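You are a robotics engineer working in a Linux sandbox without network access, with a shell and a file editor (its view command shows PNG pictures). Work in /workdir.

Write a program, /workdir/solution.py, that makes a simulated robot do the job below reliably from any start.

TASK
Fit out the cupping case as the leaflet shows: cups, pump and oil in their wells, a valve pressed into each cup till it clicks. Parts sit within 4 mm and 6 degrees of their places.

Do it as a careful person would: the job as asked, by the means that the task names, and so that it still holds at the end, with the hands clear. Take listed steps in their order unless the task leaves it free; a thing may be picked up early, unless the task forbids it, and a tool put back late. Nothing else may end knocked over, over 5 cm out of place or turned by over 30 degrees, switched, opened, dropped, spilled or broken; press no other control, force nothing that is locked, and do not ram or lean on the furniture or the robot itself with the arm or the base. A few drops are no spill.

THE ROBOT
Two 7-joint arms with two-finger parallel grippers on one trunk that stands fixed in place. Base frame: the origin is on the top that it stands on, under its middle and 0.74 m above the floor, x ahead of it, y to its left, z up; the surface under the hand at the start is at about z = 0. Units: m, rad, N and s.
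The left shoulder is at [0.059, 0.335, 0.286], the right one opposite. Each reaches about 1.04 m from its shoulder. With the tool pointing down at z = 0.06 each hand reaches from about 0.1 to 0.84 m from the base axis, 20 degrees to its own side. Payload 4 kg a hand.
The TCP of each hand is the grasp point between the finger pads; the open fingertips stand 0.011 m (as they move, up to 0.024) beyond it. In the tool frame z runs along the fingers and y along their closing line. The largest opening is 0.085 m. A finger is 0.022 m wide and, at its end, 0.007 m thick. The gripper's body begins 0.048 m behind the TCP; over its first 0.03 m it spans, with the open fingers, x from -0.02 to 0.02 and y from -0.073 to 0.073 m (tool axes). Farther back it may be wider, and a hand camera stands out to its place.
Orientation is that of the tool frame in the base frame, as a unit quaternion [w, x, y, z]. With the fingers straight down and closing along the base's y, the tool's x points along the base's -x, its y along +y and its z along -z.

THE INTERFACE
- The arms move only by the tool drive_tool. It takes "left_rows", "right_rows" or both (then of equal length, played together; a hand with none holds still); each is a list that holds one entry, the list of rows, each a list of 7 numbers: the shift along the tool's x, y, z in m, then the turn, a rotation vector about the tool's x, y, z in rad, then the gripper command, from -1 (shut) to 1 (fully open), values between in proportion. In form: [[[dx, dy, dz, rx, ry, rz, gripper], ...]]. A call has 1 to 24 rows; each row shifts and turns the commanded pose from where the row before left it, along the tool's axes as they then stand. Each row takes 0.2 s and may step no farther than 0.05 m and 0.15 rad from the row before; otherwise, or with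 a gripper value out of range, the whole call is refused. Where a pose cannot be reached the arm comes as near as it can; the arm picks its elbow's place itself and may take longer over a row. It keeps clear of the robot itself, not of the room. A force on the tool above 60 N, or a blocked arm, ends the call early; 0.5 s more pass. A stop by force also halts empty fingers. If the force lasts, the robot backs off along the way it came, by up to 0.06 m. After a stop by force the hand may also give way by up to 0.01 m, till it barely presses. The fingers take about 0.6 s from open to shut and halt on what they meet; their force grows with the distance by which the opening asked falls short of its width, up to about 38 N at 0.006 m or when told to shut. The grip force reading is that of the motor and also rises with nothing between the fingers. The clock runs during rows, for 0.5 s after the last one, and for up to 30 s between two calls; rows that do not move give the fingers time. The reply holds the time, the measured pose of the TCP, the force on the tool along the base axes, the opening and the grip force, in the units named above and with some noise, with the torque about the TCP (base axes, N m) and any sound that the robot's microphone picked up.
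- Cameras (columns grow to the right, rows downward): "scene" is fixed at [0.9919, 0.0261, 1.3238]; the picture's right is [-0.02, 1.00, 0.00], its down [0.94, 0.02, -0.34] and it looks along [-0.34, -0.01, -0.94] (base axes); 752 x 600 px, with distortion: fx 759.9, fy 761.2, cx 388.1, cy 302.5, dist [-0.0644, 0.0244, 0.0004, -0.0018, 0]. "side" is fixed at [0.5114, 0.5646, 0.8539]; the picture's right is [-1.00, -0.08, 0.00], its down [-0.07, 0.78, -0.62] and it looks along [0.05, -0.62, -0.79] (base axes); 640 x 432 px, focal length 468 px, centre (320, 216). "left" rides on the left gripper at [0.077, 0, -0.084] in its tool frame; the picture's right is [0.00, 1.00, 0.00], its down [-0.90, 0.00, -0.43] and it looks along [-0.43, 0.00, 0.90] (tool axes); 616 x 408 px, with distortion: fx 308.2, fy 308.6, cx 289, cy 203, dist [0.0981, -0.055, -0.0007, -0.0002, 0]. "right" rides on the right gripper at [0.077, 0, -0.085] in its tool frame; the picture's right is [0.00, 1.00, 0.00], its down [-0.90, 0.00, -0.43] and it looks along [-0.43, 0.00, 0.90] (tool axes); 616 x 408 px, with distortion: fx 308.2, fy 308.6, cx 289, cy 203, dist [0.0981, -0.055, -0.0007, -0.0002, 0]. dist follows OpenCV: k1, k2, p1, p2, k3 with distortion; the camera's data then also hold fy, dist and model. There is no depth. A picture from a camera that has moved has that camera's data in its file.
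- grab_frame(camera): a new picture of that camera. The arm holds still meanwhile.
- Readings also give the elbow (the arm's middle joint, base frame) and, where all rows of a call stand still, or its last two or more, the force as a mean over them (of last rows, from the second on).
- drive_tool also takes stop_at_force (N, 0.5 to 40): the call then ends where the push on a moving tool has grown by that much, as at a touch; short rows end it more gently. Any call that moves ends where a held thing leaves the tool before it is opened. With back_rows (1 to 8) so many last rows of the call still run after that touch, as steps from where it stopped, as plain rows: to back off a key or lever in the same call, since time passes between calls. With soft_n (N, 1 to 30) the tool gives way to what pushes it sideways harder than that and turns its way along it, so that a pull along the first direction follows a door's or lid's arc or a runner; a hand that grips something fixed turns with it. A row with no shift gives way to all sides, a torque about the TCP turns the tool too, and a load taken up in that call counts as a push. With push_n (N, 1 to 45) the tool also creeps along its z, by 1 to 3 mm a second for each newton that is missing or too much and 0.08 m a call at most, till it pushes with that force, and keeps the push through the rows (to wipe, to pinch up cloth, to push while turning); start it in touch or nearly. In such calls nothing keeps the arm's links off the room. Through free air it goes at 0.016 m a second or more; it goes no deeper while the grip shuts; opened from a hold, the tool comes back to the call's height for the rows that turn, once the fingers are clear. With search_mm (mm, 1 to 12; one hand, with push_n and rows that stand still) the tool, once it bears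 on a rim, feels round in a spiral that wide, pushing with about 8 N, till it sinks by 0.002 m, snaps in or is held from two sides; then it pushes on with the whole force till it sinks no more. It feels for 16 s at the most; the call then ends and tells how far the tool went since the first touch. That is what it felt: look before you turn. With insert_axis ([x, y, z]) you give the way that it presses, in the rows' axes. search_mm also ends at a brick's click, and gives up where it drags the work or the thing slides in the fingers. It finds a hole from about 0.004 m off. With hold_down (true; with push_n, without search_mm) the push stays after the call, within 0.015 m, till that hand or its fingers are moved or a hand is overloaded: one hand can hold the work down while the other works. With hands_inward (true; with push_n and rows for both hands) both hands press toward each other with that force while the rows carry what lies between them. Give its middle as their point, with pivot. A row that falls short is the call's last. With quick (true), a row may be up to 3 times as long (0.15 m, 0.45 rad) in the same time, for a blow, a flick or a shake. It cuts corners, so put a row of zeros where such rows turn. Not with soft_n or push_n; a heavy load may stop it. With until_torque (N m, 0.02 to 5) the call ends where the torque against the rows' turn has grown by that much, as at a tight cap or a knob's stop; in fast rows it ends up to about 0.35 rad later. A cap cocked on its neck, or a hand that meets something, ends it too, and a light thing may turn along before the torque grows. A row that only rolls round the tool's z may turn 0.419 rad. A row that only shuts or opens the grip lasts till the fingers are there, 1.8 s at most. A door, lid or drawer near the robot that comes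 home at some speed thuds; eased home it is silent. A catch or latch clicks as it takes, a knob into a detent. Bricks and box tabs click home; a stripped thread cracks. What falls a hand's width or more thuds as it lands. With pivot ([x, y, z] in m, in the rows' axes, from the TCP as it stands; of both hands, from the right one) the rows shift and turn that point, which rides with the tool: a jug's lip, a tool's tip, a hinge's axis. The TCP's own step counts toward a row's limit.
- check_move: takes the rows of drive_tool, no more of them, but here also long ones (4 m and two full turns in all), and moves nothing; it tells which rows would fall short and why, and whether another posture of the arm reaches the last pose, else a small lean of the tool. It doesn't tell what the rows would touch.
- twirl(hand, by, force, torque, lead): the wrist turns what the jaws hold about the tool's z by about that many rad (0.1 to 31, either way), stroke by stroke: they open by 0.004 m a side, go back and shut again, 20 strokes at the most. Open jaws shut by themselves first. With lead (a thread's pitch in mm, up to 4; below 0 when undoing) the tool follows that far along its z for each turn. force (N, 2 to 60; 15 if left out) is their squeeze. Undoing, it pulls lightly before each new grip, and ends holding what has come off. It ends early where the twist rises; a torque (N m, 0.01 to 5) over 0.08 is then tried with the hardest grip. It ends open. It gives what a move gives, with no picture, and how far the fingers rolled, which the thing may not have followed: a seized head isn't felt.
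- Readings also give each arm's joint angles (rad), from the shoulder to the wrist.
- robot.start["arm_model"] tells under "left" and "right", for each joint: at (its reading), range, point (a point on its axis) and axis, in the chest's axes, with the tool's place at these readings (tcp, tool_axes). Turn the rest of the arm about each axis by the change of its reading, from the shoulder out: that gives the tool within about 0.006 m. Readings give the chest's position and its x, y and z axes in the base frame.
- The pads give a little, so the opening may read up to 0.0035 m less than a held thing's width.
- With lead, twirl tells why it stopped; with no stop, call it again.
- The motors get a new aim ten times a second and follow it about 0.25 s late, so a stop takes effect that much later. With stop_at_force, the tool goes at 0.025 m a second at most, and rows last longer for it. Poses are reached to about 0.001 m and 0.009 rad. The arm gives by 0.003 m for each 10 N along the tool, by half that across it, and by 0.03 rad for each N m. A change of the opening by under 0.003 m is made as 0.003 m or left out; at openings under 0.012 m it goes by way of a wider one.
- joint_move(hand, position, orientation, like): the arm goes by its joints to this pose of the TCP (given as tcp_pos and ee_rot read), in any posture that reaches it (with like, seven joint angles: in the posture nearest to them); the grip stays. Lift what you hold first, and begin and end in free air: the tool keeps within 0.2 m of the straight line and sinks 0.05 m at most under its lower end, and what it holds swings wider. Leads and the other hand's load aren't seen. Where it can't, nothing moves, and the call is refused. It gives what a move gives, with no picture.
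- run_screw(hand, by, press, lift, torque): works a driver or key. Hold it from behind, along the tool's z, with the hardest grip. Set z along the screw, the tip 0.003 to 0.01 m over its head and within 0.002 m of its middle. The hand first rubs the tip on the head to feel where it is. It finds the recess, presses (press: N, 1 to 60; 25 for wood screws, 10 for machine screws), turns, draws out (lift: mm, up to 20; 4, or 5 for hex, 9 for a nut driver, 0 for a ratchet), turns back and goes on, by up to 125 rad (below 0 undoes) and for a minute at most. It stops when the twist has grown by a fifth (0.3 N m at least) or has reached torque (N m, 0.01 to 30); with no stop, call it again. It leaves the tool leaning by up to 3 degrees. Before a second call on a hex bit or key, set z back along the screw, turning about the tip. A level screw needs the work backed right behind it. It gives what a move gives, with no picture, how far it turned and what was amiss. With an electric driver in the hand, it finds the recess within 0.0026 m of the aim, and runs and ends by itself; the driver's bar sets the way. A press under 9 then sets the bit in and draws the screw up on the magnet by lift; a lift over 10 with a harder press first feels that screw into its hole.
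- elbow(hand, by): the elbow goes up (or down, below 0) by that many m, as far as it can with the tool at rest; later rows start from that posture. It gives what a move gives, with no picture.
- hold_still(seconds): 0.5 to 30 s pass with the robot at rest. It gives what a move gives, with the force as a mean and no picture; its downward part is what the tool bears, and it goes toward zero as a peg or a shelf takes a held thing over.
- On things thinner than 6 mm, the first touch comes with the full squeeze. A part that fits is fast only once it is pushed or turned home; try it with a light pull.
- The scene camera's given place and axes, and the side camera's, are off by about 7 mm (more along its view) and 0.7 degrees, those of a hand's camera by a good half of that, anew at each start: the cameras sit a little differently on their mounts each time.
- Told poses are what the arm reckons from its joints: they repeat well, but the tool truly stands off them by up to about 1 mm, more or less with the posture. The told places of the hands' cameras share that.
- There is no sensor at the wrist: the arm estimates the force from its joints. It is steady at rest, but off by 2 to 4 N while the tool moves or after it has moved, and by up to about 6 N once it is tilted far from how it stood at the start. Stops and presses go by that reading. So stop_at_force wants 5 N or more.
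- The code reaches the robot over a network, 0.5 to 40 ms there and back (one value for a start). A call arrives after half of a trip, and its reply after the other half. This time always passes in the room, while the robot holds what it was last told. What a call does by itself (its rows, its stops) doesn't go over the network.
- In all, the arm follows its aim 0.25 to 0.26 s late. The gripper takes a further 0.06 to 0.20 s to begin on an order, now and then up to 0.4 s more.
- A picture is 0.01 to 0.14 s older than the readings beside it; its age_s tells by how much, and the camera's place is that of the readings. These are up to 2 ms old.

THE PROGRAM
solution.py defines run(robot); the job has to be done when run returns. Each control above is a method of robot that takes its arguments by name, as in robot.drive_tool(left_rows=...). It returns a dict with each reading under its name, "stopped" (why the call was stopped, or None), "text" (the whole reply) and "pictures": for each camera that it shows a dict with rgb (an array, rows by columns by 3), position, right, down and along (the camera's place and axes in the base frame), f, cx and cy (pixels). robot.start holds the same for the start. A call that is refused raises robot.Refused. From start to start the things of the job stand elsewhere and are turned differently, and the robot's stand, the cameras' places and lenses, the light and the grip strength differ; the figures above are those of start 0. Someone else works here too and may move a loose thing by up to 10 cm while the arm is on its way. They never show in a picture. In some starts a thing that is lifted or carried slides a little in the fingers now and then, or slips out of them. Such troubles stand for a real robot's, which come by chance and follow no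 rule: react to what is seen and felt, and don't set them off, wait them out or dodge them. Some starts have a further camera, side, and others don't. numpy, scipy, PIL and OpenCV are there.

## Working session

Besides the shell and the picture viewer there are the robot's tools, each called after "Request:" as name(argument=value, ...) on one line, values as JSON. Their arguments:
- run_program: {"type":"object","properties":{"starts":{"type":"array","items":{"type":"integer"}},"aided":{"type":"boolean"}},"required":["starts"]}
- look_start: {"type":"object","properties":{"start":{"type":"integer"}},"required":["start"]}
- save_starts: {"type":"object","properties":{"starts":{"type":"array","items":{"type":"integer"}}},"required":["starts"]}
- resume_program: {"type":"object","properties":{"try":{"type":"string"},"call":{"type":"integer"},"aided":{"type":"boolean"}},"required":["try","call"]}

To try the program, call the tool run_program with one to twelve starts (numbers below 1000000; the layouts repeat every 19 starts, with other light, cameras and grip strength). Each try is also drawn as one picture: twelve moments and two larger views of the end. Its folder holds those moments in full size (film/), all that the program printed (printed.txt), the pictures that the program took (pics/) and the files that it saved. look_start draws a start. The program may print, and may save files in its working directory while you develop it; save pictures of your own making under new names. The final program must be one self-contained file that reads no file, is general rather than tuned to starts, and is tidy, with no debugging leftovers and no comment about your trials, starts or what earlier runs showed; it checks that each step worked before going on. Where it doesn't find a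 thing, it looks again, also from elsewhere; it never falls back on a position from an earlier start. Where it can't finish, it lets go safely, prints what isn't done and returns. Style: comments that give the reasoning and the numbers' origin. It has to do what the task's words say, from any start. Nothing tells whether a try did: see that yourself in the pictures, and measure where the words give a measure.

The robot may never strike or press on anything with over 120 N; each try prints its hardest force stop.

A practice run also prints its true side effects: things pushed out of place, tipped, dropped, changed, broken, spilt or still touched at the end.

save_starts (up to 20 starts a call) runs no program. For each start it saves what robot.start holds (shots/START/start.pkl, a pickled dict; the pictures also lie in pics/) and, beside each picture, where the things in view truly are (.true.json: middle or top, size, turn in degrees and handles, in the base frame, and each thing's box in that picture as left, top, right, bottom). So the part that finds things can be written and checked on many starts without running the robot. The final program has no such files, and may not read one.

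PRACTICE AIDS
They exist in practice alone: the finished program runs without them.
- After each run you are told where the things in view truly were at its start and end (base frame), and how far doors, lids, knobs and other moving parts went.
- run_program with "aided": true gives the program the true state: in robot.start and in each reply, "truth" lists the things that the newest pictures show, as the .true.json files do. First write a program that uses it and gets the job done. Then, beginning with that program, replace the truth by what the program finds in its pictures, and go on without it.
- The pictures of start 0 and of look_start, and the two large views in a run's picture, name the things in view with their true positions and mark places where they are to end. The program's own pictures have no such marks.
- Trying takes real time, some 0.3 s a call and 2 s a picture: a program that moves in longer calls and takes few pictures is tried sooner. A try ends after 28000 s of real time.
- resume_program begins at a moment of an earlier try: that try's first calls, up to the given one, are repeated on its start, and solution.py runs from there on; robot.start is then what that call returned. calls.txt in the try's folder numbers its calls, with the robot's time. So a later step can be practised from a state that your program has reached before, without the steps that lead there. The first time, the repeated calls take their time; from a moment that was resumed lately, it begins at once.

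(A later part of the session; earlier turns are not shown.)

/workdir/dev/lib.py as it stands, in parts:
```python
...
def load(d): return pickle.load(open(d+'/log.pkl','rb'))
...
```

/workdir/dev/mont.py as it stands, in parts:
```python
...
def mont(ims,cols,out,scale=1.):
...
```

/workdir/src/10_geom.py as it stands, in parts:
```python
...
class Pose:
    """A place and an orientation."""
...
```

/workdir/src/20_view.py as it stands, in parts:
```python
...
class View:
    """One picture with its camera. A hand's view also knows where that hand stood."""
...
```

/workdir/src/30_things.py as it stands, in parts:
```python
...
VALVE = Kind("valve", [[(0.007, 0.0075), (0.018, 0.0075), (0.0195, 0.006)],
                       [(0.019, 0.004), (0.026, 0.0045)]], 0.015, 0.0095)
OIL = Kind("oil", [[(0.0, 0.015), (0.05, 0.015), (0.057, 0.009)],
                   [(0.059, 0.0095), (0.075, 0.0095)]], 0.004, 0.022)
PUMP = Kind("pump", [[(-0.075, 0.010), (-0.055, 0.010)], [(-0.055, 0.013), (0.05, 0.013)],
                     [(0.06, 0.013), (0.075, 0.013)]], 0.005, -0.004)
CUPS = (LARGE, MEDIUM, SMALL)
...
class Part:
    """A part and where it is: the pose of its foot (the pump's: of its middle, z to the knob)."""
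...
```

View /workdir/start0/pics/000_scene.png

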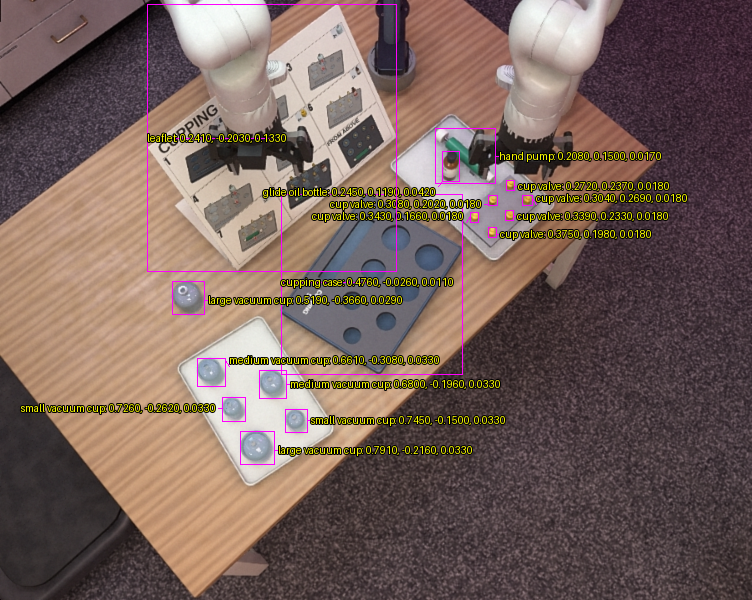

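```bash
cd /workdir; cat dev/mont.py; cat runs/009_start0/out.txt | head -120; python3 - <<'E'
import pickle
L=pickle.load(open('runs/009_start0/log.pkl','rb'))
print([(e['n'],e['tag'],e['cam'][0]) for e in L])
print(L[10]['truth'][:3]); print(L[10]['pic'])
E
```

```text
import cv2,sys,numpy as np
def mont(ims,cols,out,scale=1.):
    ims=[cv2.imread(i) if isinstance(i,str) else i for i in ims]
    if scale!=1: ims=[cv2.resize(i,None,fx=scale,fy=scale,interpolation=cv2.INTER_CUBIC if scale>1 else cv2.INTER_AREA) for i in ims]
    H=max(i.shape[0] for i in ims);W=max(i.shape[1] for i in ims)
    rows=(len(ims)+cols-1)//cols
    o=np.zeros((rows*H,cols*W,3),np.uint8)
    for k,i in enumerate(ims):
        if i.ndim==2: i=cv2.cvtColor(i,cv2.COLOR_GRAY2BGR)
        o[k//cols*H:k//cols*H+i.shape[0],k%cols*W:k%cols*W+i.shape[1]]=i
    cv2.imwrite(out,o)
if __name__=='__main__':
    mont(sys.argv[4:],int(sys.argv[2]),sys.argv[1],float(sys.argv[3]))
[5 18]    reply {'taken': ''}
[5 18] scene leaflet 0.8475 [ 0.247 -0.187  0.   ]
[7 24]    reply {'taken': ''}
[7 24] hand leaflet 0.5164 [ 0.246 -0.198  0.   ]
[9 28]    reply {'taken': ''}
[11 30]    reply {'taken': ''}
[13 33]    reply {'taken': ''}
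[15 36]    reply {'taken': ''}
[19 47]    reply {'taken': ''}
[19 47] hand leaflet 0.6076 [ 0.247 -0.199  0.   ]
[21 50]    reply {'taken': ''}
[23 53]    reply {'taken': ''}
[25 56]    reply {'taken': ''}
[27 59]    reply {'taken': ''}
[27 59] == 0 large cup
[30 66]    reply {'taken': ''}
[30 66] grip right 0.0 0.0 twist -1.2
[36 72]    reply {'taken': ''}
[38 74] gripped 0.0512 17.5
[39 74]    reply {'taken': ''}
[42 79]    reply {'taken': ''}
[42 79] held  [ 0.492 -0.038 -0.402] tilt 0 [0.032, 0.09]
[47 82]    reply {'taken': ''}
[48 84] lowered False [ 0.006 -0.049  0.002] [ 0.1 -0.6  4.7]
[52 88]    reply {'taken': ''}
[52 88] placed  [-0.676  0.585 -0.   ] tilt 0 -84.0 case [ 0.476 -0.026]
[52 88] == 1 large cup
[54 92]    reply {'taken': ''}
[54 92] grip right 0.24 0.0 twist -0.2006
[61 98]    reply {'taken': ''}
[66 103] gripped 0.052 17.3
[67 103]    reply {'taken': ''}
[70 108]    reply {'taken': ''}
[70 108] held  [1.306 0.497 0.808] tilt 0 [0.033, 0.092]
[75 111]    reply {'taken': ''}
[76 113] lowered False [ 0.31  0.15 -0.18] [ 0.3 -1.9  4.2]
[80 117]    reply {'taken': ''}
[80 117] placed  [ 0.437  0.015 -0.   ] tilt 0 140.0 case [ 0.476 -0.026]
[80 117] == 2 medium cup
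[82 120]    reply {'taken': ''}
[82 120] grip right 0.0 0.0 twist -0.6
[88 126]    reply {'taken': ''}
[90 128] gripped 0.0416 18.0
[91 128]    reply {'taken': ''}
[94 132]    reply {'taken': ''}
[94 132] held  [-0.     0.809  0.497] tilt 0 [0.032, 0.091]
[99 135]    reply {'taken': ''}
[100 137] lowered False [-0.613  0.328 -0.296] [-0.8 -0.8  5.3]
[104 140]    reply {'taken': ''}
[104 140] placed  [-0.535  0.758 -0.   ] tilt 0 130.0 case [ 0.476 -0.026]
[104 140] == 3 medium cup
[106 144]    reply {'taken': ''}
[106 144] grip right 0.0 0.0 twist -0.4
[113 151]    reply {'taken': ''}
[115 153] gripped 0.0416 17.8
[116 153]    reply {'taken': ''}
[119 157]    reply {'taken': ''}
[119 157] held  [ 0.194  0.573 -0.5  ] tilt 0 [0.031, 0.09]
[123 159]    reply {'taken': ''}
[124 161] lowered True [-0.397  0.333  0.198] [ 0.8 -0.2  3.2]
[128 165]    reply {'taken': ''}
[128 165] placed  [-0.423  0.188 -0.   ] tilt 0 161.0 case [ 0.476 -0.026]
[128 165] == 4 small cup
[130 168]    reply {'taken': ''}
[130 168] grip right 0.24 0.0 twist 0.0
[136 176]    reply {'taken': ''}
[139 179] gripped 0.0328 17.2
[140 179]    reply {'taken': ''}
[143 182]    reply {'taken': ''}
[143 182] held  [0.143 0.273 0.041] tilt 0 [0.033, 0.091]
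[145 183]    reply {'taken': ''}
[146 185] lowered False [ 0.153  0.276 -0.007] [ 0.5 -1.   4.5]
[150 188]    reply {'taken': ''}
[150 188] placed  [ 0.749 -0.159 -0.   ] tilt 0 121.0 case [ 0.476 -0.026]
[150 188] == 5 small cup
[152 192]    reply {'taken': ''}
[152 192] grip right 0.12 0.0 twist -0.0
[158 198]    reply {'taken': ''}
[162 202] gripped 0.0335 18.3
[163 202]    reply {'taken': ''}
[166 205]    reply {'taken': ''}
[166 205] held  [0.492 0.811 0.359] tilt 0 [0.032, 0.09]
[171 208]    reply {'taken': ''}
[172 210] lowered True [-0.161  0.047  0.103] [ 0.7 -0.9  3.8]
[176 214]    reply {'taken': ''}
[176 214] placed  [-0.139  0.271 -0.   ] tilt 0 126.0 case [ 0.476 -0.026]
[176 214] == 6 valve
[178 217]    reply {'taken': ''}
[178 217] grip right 0.0 0.0 twist -1.0
[184 223]    reply {'taken': ''}
[186 225] gripped 0.0148 37.5
[187 225]    reply {'taken': ''}
[190 228]    reply {'taken': ''}
[190 228] held  [ 0.005 -0.14  -0.304] tilt 0 [0.079, 0.105]
[195 231]    reply {'taken': ''}
[200 236] press 6.8/2 5.6/6 4.6/9 3.8/13 0.9/14 ['snap'] [0.141 0.231 0.9  ]
[205 240]    reply {'taken': ''}
[205 240] placed  [-0.676 -0.415  1.   ] tilt 0 134.0 case [ 0.476 -0.026]
[205 240] == 7 valve
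[207 242]    reply {'taken': ''}
[207 242] grip right 0.0 0.0 twist -1.2
[214 248]    reply {'taken': ''}
[217 250] gripped 0.0148 37.8
[218 250]    reply {'taken': ''}
[221 254]    reply {'taken': ''}
[221 254] held  [-0.559 -0.37   0.198] tilt 0 [0.079, 0.105]
[226 257]    reply {'taken': ''}
[234 264] press 7.6/2 6.4/7 5.9/11 5.5/17 4.3/18 3.5/23 0.7/22 -2.6/21 ['snap'] [ 1.452  0.343 -2.597]
[239 268]    reply {'taken': ''}
[239 268] placed  [ 0.437  0.015 -0.   ] tilt 4 136.0 case [ 0.476 -0.026]
[239 268] == 8 valve
[241 271]    reply {'taken': ''}
[241 271] grip right 0.0 0.0 twist -1.0
[246 276]    reply {'taken': ''}
[248 278] gripped 0.0148 38.4
[249 278]    reply {'taken': ''}
[252 282]    reply {'taken': ''}
[252 282] held  [0.682 0.998 0.49 ] tilt 0 [0.077, 0.104]
[257 284]    reply {'taken': ''}
[262 289] press 7.4/2 5.7/6 4.9/10 3.7/12 -0.2/11 ['snap'] [ 0.343  0.034 -0.193]
[(5, '', 's'), (7, '', 'l'), (9, '', 'l'), (11, '', 'l'), (13, '', 'l'), (15, '', 'l'), (19, '', 'r'), (21, '', 'r'), (23, '', 'r'), (25, '', 'r'), (27, '', 'r'), (30, 'look', 'r'), (36, 'around', 'r'), (39, 'gripped', 'r'), (42, 'over', 'r'), (47, 'near', 'r'), (52, 'placed', 'r'), (54, 'look', 'r'), (61, 'around', 'r'), (67, 'gripped', 'r'), (70, 'over', 'r'), (75, 'near', 'r'), (80, 'placed', 'r'), (82, 'look', 'r'), (88, 'around', 'r'), (91, 'gripped', 'r'), (94, 'over', 'r'), (99, 'near', 'r'), (104, 'placed', 'r'), (106, 'look', 'r'), (113, 'around', 'r'), (116, 'gripped', 'r'), (119, 'over', 'r'), (123, 'near', 'r'), (128, 'placed', 'r'), (130, 'look', 'r'), (136, 'around', 'r'), (140, 'gripped', 'r'), (143, 'over', 'r'), (145, 'near', 'r'), (150, 'placed', 'r'), (152, 'look', 'r'), (158, 'around', 'r'), (163, 'gripped', 'r'), (166, 'over', 'r'), (171, 'near', 'r'), (176, 'placed',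 'r'), (178, 'look', 'r'), (184, 'around', 'r'), (187, 'gripped', 'r'), (190, 'over', 'r'), (195, 'near', 'r'), (205, 'placed', 'r'), (207, 'look', 'r'), (214, 'around', 'r'), (218, 'gripped', 'r'), (221, 'over', 'r'), (226, 'near', 'r'), (239, 'placed', 'r'), (241, 'look', 'r'), (246, 'around', 'r'), (249, 'gripped', 'r'), (252, 'over', 'r'), (257, 'near', 'r'), (267, 'placed', 'r'), (269, 'look', 'r'), (276, 'around', 'r'), (279, 'gripped', 'r'), (282, 'over', 'r'), (287, 'near', 'r'), (300, 'placed', 'r'), (302, 'look', 'r'), (310, 'around', 'r'), (313, 'gripped', 'r'), (316, 'over', 'r'), (321, 'near', 'r'), (334, 'placed', 'r'), (336, 'look', 'r'), (342, 'around', 'r'), (345, 'gripped', 'r'), (348, 'over', 'r'), (353, 'near', 'r'), (364, 'placed', 'r'), (366, 'look', 'r'), (372, 'around', 'r'), (375, 'gripped', 'r'), (378, 'over', 'r'), (383, 'near', 'r'), (388, 'placed', 'r'), (390, 'look', 'r'), (397, 'around', 'r'), (400, 'gripped', 'r'), (403, 'over', 'r'), (408, 'near', 'r'), (413, 'placed', 'r'), (416, 'placed', 's')]
[{'name': 'cupping case', 'centre': [0.476, -0.026, 0.011], 'size': [0.29, 0.22, 0.022], 'yaw': -31.0, 'tilt': 0, 'foot_top_z': [0.0, 0.022]}, {'name': 'large vacuum cup', 'centre': [0.519, -0.366, 0.029], 'size': [0.052, 0.052, 0.058], 'yaw': -137.0, 'tilt': 0, 'foot_top_z': [0.0, 0.058]}, {'name': 'large vacuum cup', 'centre': [0.791, -0.216, 0.033], 'size': [0.052, 0.052, 0.058], 'yaw': 125.0, 'tilt': 0, 'foot_top_z': [0.004, 0.062]}]
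{'position': array([0.4313, 0.0343, 0.2333]), 'right': array([ 0.7938,  0.6082, -0.0056]), 'down': array([ 0.5493, -0.7129,  0.436 ]), 'along': array([ 0.2613, -0.3491, -0.9   ]), 'f': 308.2, 'cx': 289.0, 'cy': 203.0, 'fy': 308.6, 'dist': array([ 0.0981, -0.055 , -0.0007, -0.0002,  0.    ]), 'model': 'radial', 'age_s': 0.026}
```

```bash
cd /workdir; P=runs/009_start0/pics; python3 dev/mont.py v/a.png 3 1 $P/030_right.png $P/036_right.png $P/042_right.png $P/082_right.png $P/088_right.png $P/094_right.png $P/178_right.png $P/184_right.png $P/190_right.png
```

```text
[ WARN:0@0.011] global loadsave.cpp:275 findDecoder imread_('runs/009_start0/pics/030_right.png'): can't open/read file: check file path/integrity
[ WARN:0@0.022] global loadsave.cpp:275 findDecoder imread_('runs/009_start0/pics/042_right.png'): can't open/read file: check file path/integrity
[ WARN:0@0.030] global loadsave.cpp:275 findDecoder imread_('runs/009_start0/pics/088_right.png'): can't open/read file: check file path/integrity
[ WARN:0@0.030] global loadsave.cpp:275 findDecoder imread_('runs/009_start0/pics/094_right.png'): can't open/read file: check file path/integrity
[ WARN:0@0.046] global loadsave.cpp:275 findDecoder imread_('runs/009_start0/pics/190_right.png'): can't open/read file: check file path/integrity
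Traceback (most recent call last):
  File "/workdir/dev/mont.py", line 13, in <module>
    mont(sys.argv[4:],int(sys.argv[2]),sys.argv[1],float(sys.argv[3]))
    ~~~~^^^^^^^^^^^^^^^^^^^^^^^^^^^^^^^^^^^^^^^^^^^^^^^^^^^^^^^^^^^^^^
  File "/workdir/dev/mont.py", line 5, in mont
    H=max(i.shape[0] for i in ims);W=max(i.shape[1] for i in ims)
  File "/workdir/dev/mont.py", line 5, in <genexpr>
    H=max(i.shape[0] for i in ims);W=max(i.shape[1] for i in ims)
          ^^^^^^^
AttributeError: 'NoneType' object has no attribute 'shape'
```

View /workdir/v/a.png

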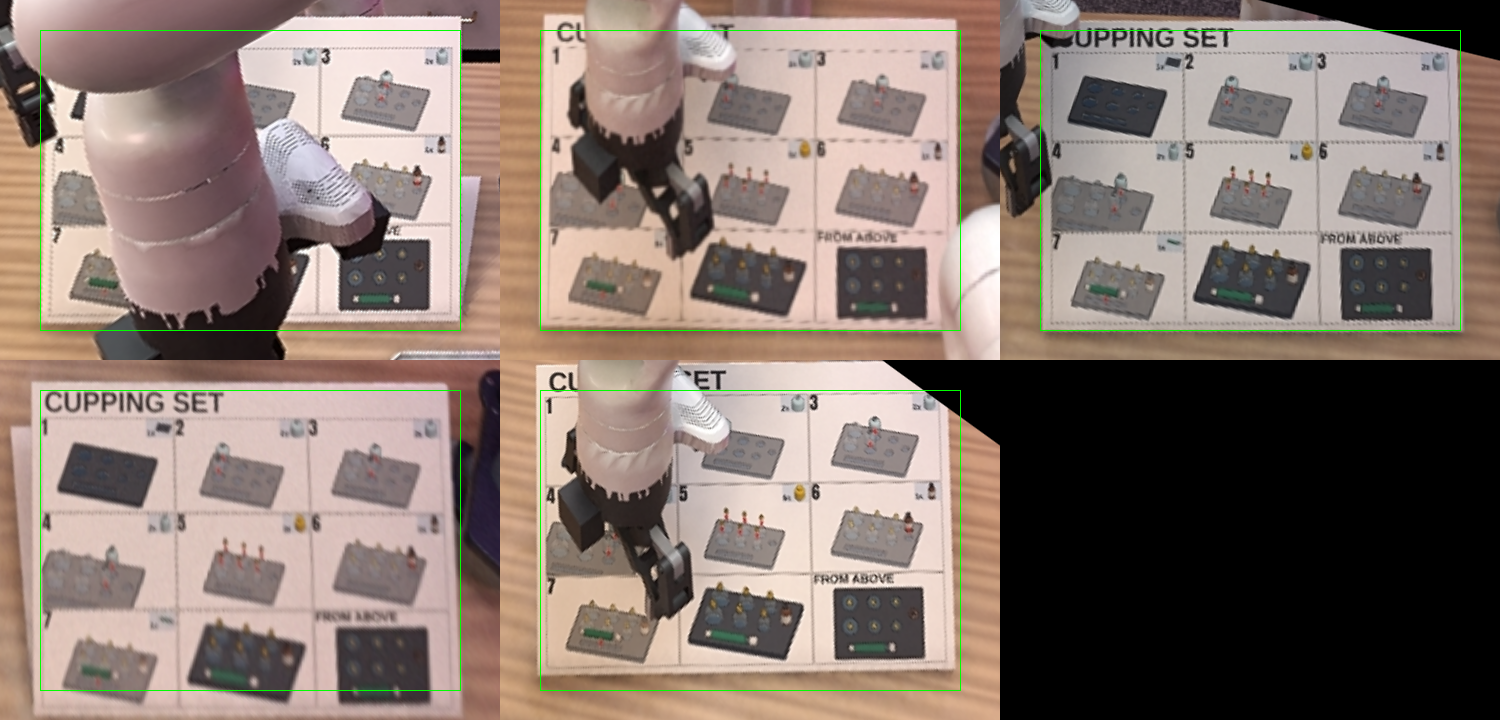

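```bash
cd /workdir; ls runs/009_start0/pics | tr '\n' ' ' | head -c 2500; echo; ls runs/009_start0; ls runs/009_start0/pics | wc -l; cat runs/009_start0/calls.txt | sed -n 25,45p
```

```text
000_left.json 000_left.png 000_right.json 000_right.png 000_scene.json 000_scene.png 000_side.json 000_side.png 007_scene.json 007_scene.png 010_left.json 010_left.png 012_left.json 012_left.png 015_left.json 015_left.png 017_left.json 017_left.png 020_left.json 020_left.png 026_right.json 026_right.png 028_right.json 028_right.png 031_right.json 031_right.png 033_right.json 033_right.png 036_right.json 036_right.png 040_right.json 040_right.png 047_right.json 047_right.png 050_right.json 050_right.png 054_right.json 054_right.png 059_right.json 059_right.png 065_right.json 065_right.png 068_right.json 068_right.png 076_right.json 076_right.png 082_right.json 082_right.png 086_right.json 086_right.png 091_right.json 091_right.png 097_right.json 097_right.png 100_right.json 100_right.png 106_right.json 106_right.png 110_right.json 110_right.png 113_right.json 113_right.png 119_right.json 119_right.png 124_right.json 124_right.png 127_right.json 127_right.png 134_right.json 134_right.png 138_right.json 138_right.png 141_right.json 141_right.png 145_right.json 145_right.png 151_right.json 151_right.png 153_right.json 153_right.png 160_right.json 160_right.png 164_right.json 164_right.png 168_right.json 168_right.png 170_right.json 170_right.png 175_right.json 175_right.png 178_right.json 178_right.png 184_right.json 184_right.png 189_right.json 189_right.png 193_right.json 193_right.png 198_right.json 198_right.png 204_right.json 204_right.png 206_right.json 206_right.png 212_right.json 212_right.png 215_right.json 215_right.png 219_right.json 219_right.png 224_right.json 224_right.png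 235_right.json 235_right.png 237_right.json 237_right.png 244_right.json 244_right.png 248_right.json 248_right.png 252_right.json 252_right.png 257_right.json 257_right.png 271_right.json 271_right.png 273_right.json 273_right.png 278_right.json 278_right.png 281_right.json 281_right.png 285_right.json 285_right.png 290_right.json 290_right.png 300_right.json 300_right.png 302_right.json 302_right.png 310_right.json 310_right.png 313_right.json 313_right.png 316_right.json 316_right.png 321_right.json 321_right.png 335_right.json 335_right.png 337_right.json 337_right.png 346_right.json 346_right.png 349_right.json 349_right.png 352_right.json 352_right.png 357_right.json 357_right.png 371_right.json 371_right.png 373_right.json 373_right.png 379_right.json 379_right.png 382_right.json 382_right.png 386_right.json 386_right.png 391_right.json 391_right.png 402_right.json 402_r
calls.pkl
calls.txt
film
film.png
log.pkl
out.txt
pics
printed.txt
solution.py
200
25 56.4 s grab_frame
26 59.2 s drive_tool
27 59.2 s grab_frame
28 64.5 s drive_tool
29 66.0 s drive_tool
30 66.0 s grab_frame
31 67.2 s drive_tool
32 67.9 s drive_tool
33 68.8 s drive_tool
34 69.5 s drive_tool
35 72.0 s drive_tool
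36 72.0 s grab_frame
37 72.8 s drive_tool
38 74.1 s drive_tool
39 74.1 s grab_frame
40 75.0 s drive_tool
41 79.2 s drive_tool
42 79.2 s grab_frame
43 79.9 s drive_tool
44 80.6 s drive_tool
45 81.3 s drive_tool
```

```bash
cd /workdir; cat >> dev/lib.py <<'E'

import os
KINDS={k.name:k for k in (*CUPS,VALVE,OIL,PUMP)}
def entries(d):
    d=d if '/' in d else glob.glob('/workdir/runs/'+d+'*')[0]
    L=load(d)
    F=sorted((f for f in glob.glob(d+'/pics/*.png') if not os.path.basename(f).startswith('000')),key=lambda f:int(os.path.basename(f).split('_')[0]))
    F=F[len(F)-len(L):]
    for e,f in zip(L,F):
        assert e['cam'] in f,(e['cam'],f); e['file']=f; e['run']=os.path.basename(d)
    return L
def ev(e,mount=None):
    pic=dict(e['pic'])
    if 'rgb' not in pic: pic['rgb']=cv2.imread(e['file'])[...,::-1]
    if e['cam'] in('left','right'): return View(pic,Pose(e['p'],e['R']),e['w'],np.array(e['mount'] if mount is None else mount))
    return View(pic)
def mk(t): return Part(KINDS[t[0]],Pose(t[1],t[2]))
E
python3 - <<'E'
import sys; sys.path.insert(0,'dev')
from lib import *
L=entries('009');N={e['n']:e for e in L}
mont([N[n]['file'] for n in (30,36,42,82,88,94,178,184,190)],3,'v/a.png')
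E
```

```text
(no output)
```

View /workdir/v/a.png

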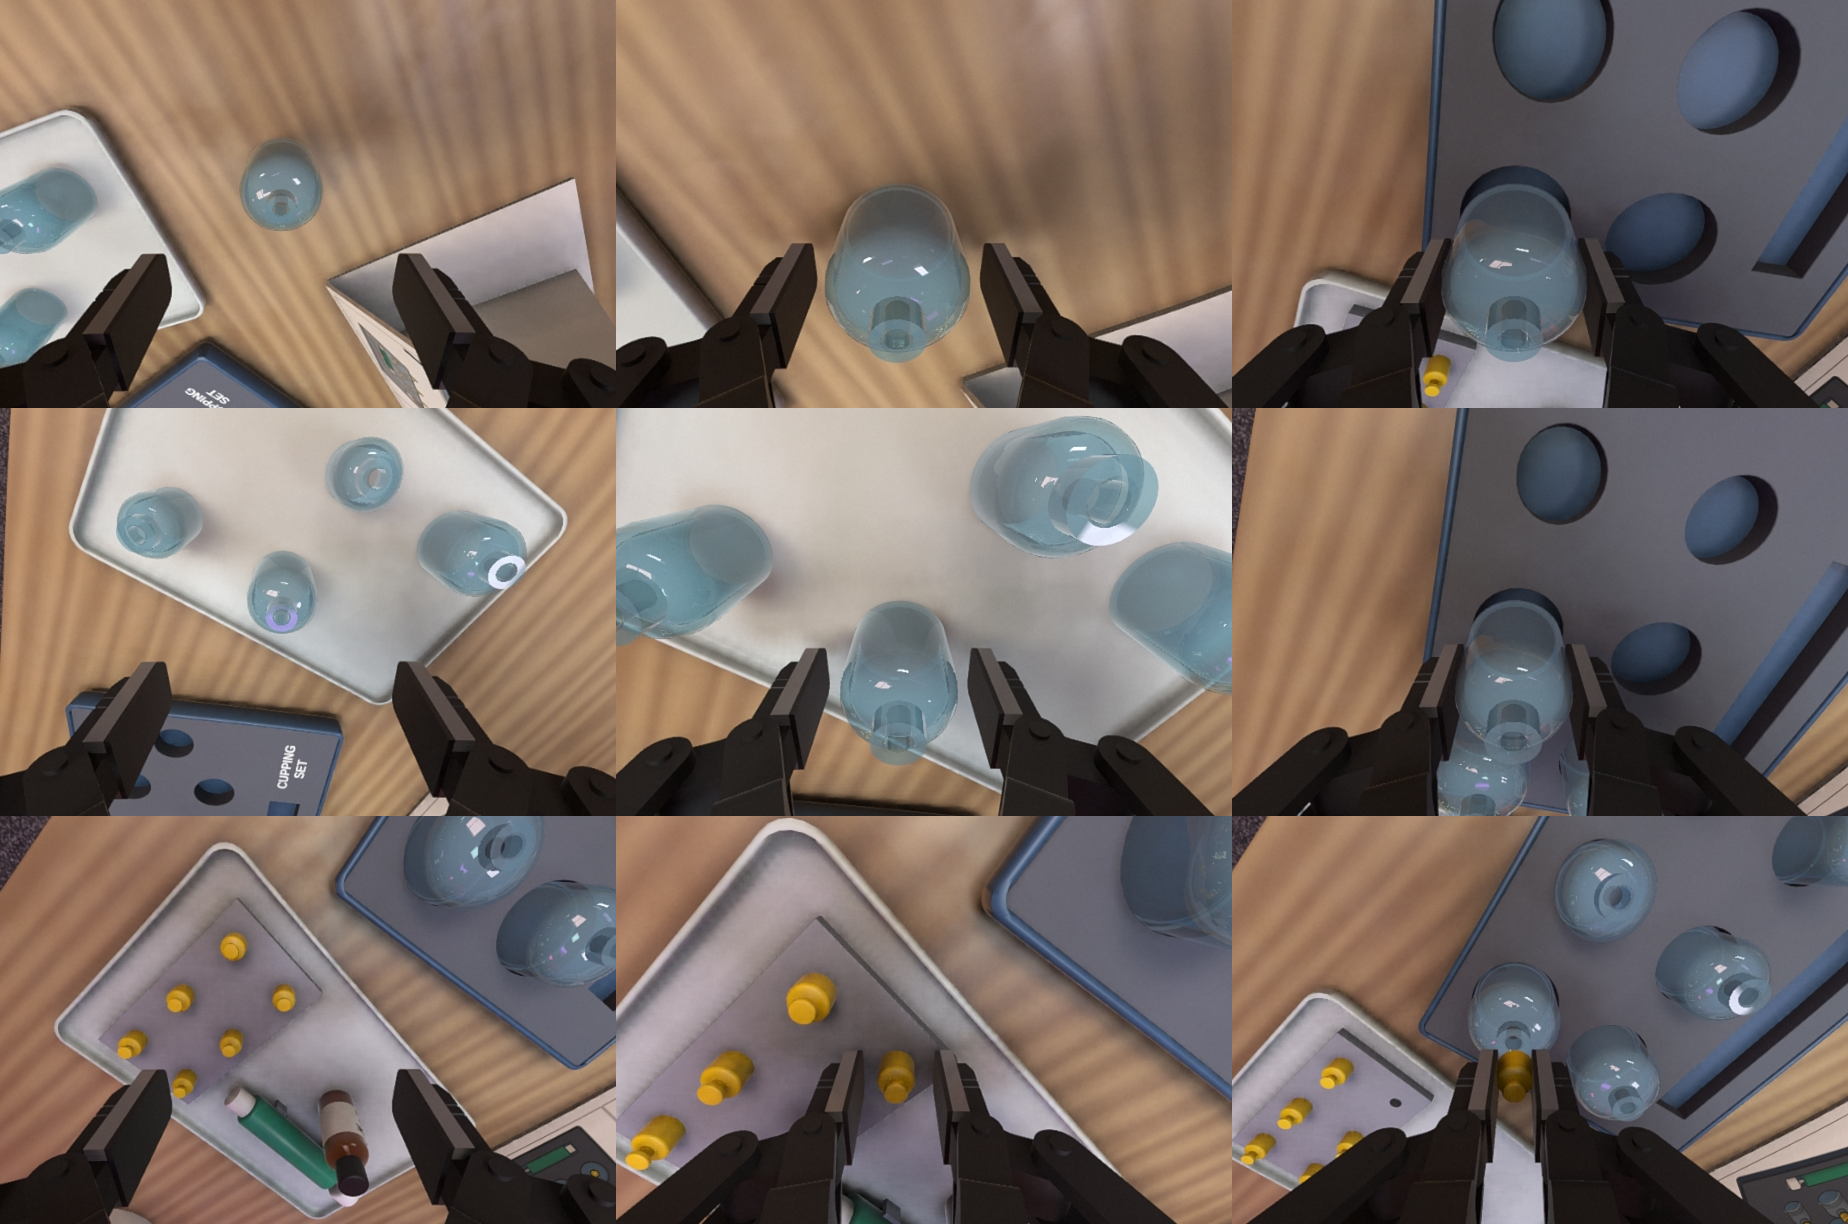

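```bash
cd /workdir; cat runs/011_start0/out.txt; sed -n 1,60p runs/010_start0/out.txt | cut -c1-260
```

```text
[197 230] step 0.002 
 [[-0.3 -0.3  0.2  0.6 -0.2 -0.7 -0.7  0.   0.4]
 [ 0.5 -0.4 -0.2  0.3 -0.5  0.6 -0.8  0.5 -0.3]
 [ 0.2 -0.1 -0.8 -0.2 -0.1  0.2 -0.2 -0.1 -0.1]
 [-0.3  0.2 -0.2 -0.4  0.3 -0.1  0.4 -1.1  0.5]
 [ 0.   0.3 -0.5  0.1  0.1  0.6  0.7  0.3 -1. ]]
[217 244] step 0.003 
 [[-0.2  0.1  0.3 -0.1  0.5 -0.2  0.1 -0.5  0.4]
 [ 0.5  0.2 -1.  -0.5 -0.1  0.2  0.4 -0.1  0.2]
 [ 0.5 -0.1 -0.4 -0.4 -0.1  0.2  0.7 -0.1 -0.2]
 [-0.1 -0.6  0.1 -0.2  0.3  0.   0.8  0.2 -0.2]
 [ 0.6  0.1 -0.5 -0.3 -0.2 -0.2 -0.2 -0.3  0.2]]
[237 258] step 0.005 
 [[ 0.4 -0.6 -0.3  0.7 -0.3  0.1 -0.5  0.8 -0.3]
 [ 0.2  0.7 -0.2  0.2 -0.6  0.2 -0.5  0.2 -0.5]
 [ 0.1  0.1  0.1  0.   0.3  0.4  0.3 -0.4 -0.7]
 [ 0.6 -0.3  0.3 -0.4  0.7 -0.4 -0.2 -0.6  0.4]
 [ 0.3 -0.1  0.   0.3 -0.1 -0.7 -0.  -0.1  0.1]]
[257 273] step 0.008 
 [[ 0.3  0.5  0.5 -0.5 -0.4 -0.6  0.7  0.  -0.1]
 [-0.3 -0.  -0.1 -0.2  0.3 -0.8  0.2  0.6  0.8]
 [-0.  -0.2 -0.3 -0.   0.2 -0.3 -0.1  0.2 -0.2]
 [-0.7  0.  -0.4  0.8  0.4  0.3 -0.2 -0.8 -0.4]
 [ 0.8  1.5 -1.1 -0.6 -0.7  0.2 -0.2 -0.1 -0.4]]
[263 281] tips 0.0248 0.0 27.6 [-0.7  0.6  4. ]
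[268 284] tips 0.0214 0.0085 37.8 [ 0.6 -0.5  2.6]
[273 288] tips 0.0199 0.0085 38.2 [0.1 0.7 3.3]
[279 293] push 0.0219 0.0085 [-0.3 -1.1  6.6] [0.344, 0.166, 0.018] 2
[280 293] push 0.0214 0.0085 [-1.2 -1.6 11. ] [0.344, 0.166, 0.018] 1
[281 294] push 0.0214 0.0085 [-2.2 -3.9 16.3] [0.344, 0.167, 0.018] 1
[282 295] push 0.0208 0.0085 [-2.9 -5.  20.6] [0.344, 0.167, 0.018] 1
[283 296] push 0.0195 0.0085 [-2.8 -6.7 22.8] [0.344, 0.167, 0.018] 1
[284 296] push 0.0183 0.0085 [-3.7 -7.3 24.3] [0.344, 0.167, 0.018] 0
[285 297] push 0.0181 0.0085 [-4.7 -8.2 29. ] [0.344, 0.167, 0.018] 0
[286 298] push 0.0179 0.0085 [ -5.7 -10.   34.1] [0.344, 0.167, 0.018] 0
[287 298] push 0.0178 0.0085 [ -5.  -10.9  37.2] [0.344, 0.167, 0.018] 0
[288 299] push 0.0179 0.0085 [ -6.  -12.9  42.4] [0.344, 0.167, 0.018] 0
[290 300] END real 70 s, cpu 1 s
[178 217] grip right 0.0 0.0 twist -1.0
[185 225] gripped 0.0148 37.3
[188 228] held  [ 0.017  0.616 -0.1  ] tilt 0 [0.079, 0.105]
[201 238] PRESS force 0 0 tw -0.8 6.8 F(-1,-0,2)v80/0°/c0° | 5.4 F(-1,-0,6)v78/0°/c0° | 4.4 F(-2,-2,8)v77/1°/c0° | 3.4 F(-3,1,14)v76/1°/c0° | 0.8 F(0,1,12)v74/1°/c0° ['snap'] [-2.63  -0.149 -6.299]
[205 242] placed  [-0.676  0.585  1.   ] tilt 0 135.0 case [ 0.476 -0.026]
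[207 245] grip right 0.0 0.0 twist -1.2
[214 252] gripped 0.0148 37.9
[217 255] held  [-0.108 -0.059 -0.3  ] tilt 0 [0.079, 0.105]
[237 272] PRESS force 1 0 tw -1.0 7.6 F(-1,1,3)v80/2°/c0° | 6.8 F(-1,1,5)v79/2°/c0° | 6.2 F(-3,0,11)v79/2°/c0° | 5.9 F(-3,-1,14)v78/2°/c0° | 4.7 F(-2,-1,17)v77/2°/c0° | 4.2 F(-2,0,22)v77/2°/c0° | 3.0 F(-3,-0,24)v76/3°/c0° | 0.0 F(1,-0,24)v76/4°/c0° | -3.1 F(-1
[241 276] placed BAD [ 1.437 -0.985  3.   ] tilt 5 134.0 case [ 0.476 -0.026]
[243 279] grip right 0.0 0.0 twist -1.0
[250 286] gripped 0.0148 37.5
[253 290] held  [ 0.018  0.487 -0.101] tilt 0 [0.078, 0.104]
[267 301] PRESS force -1 0 tw -0.6 6.0 F(-0,0,1)v79/11°/c1° | 5.7 F(-2,0,5)v79/11°/c1° | 4.9 F(-1,-0,8)v78/11°/c0° | 3.8 F(-3,-0,12)v77/11°/c0° | 2.8 F(-2,-1,14)v76/11°/c0° | 0.9 F(1,-1,15)v74/9°/c0° ['snap'] [-3.228  0.025 -9.402]
[271 305] placed  [-1.535  0.758  1.   ] tilt 9 134.0 case [ 0.476 -0.026]
[273 308]    TILTED {'name': 'cup valve', 'centre': [0.495, 0.04, 0.074], 'size': [0.015, 0.015, 0.026], 'yaw': 134.0, 'tilt': 9, 'foot_top_z': [0.06, 0.089]}
[273 308] grip right 0.0 0.0 twist -1.2
[283 317] gripped 0.0148 38.0
[286 321] held  [0.343 0.408 0.5  ] tilt 0 [0.079, 0.105]
[297 335] PRESS push 0 0 tw -0.8 5.5 F(-1,-0,10)v79/0°/c0° | 4.5 F(-4,-1,18)v78/1°/c0° | 1.5 F(-4,-2,25)v76/8°/c0° | -3.6 F(-8,-1,34)v73/4°/c0° ['snap'] [0. 0. 0.]
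[301 340] placed  [ 0.577  0.188 -0.   ] tilt 4 130.0 case [ 0.476 -0.026]
[303 343] grip right 0.0 0.0 twist -0.6
[312 351] gripped 0.0148 38.0
[315 356] held  [-0.469  0.891 -0.302] tilt 0 [0.078, 0.104]
[324 379]    reply {'the right tool went since the first touch': [-0.0005, 0.0001, -0.0011]}
[324 379] PRESS search 1 0 tw -0.0 5.3 F(-2,-1,8)v78/3°/c0° [] [0. 0. 0.]
[328 384] placed BAD [-62.251  37.841   1.   ] tilt 5 134.0 case [ 0.476 -0.026]
[330 387]    TILTED {'name': 'cup valve', 'centre': [0.627, 0.038, 0.008], 'size': [0.015, 0.015, 0.026], 'yaw': 108.0, 'tilt': 90, 'foot_top_z': [-0.001, 0.016]}
[330 387] grip right 0.12 0.0 twist -0.0
[337 395] gripped 0.0148 37.5
[340 400] held  [-0.376  0.826 -0.342] tilt 1 [0.08, 0.106]
[354 411] PRESS force 0 1 tw 0.6 7.0 F(1,-1,1)v80/1°/c1° | 6.7 F(-2,-1,5)v79/1°/c2° | 5.9 F(-0,-1,8)v79/1°/c2° | 4.5 F(-2,-0,13)v77/1°/c2° | 4.0 F(-4,0,16)v77/1°/c1° | 0.6 F(-3,0,13)v73/1°/c0° ['snap'] [-2.95  -1.398 -9.098]
[358 417] placed  [-0.139 -0.729 -0.   ] tilt 1 131.0 case [ 0.476 -0.026]
[358 417] END real 277 s, cpu 2 s
```

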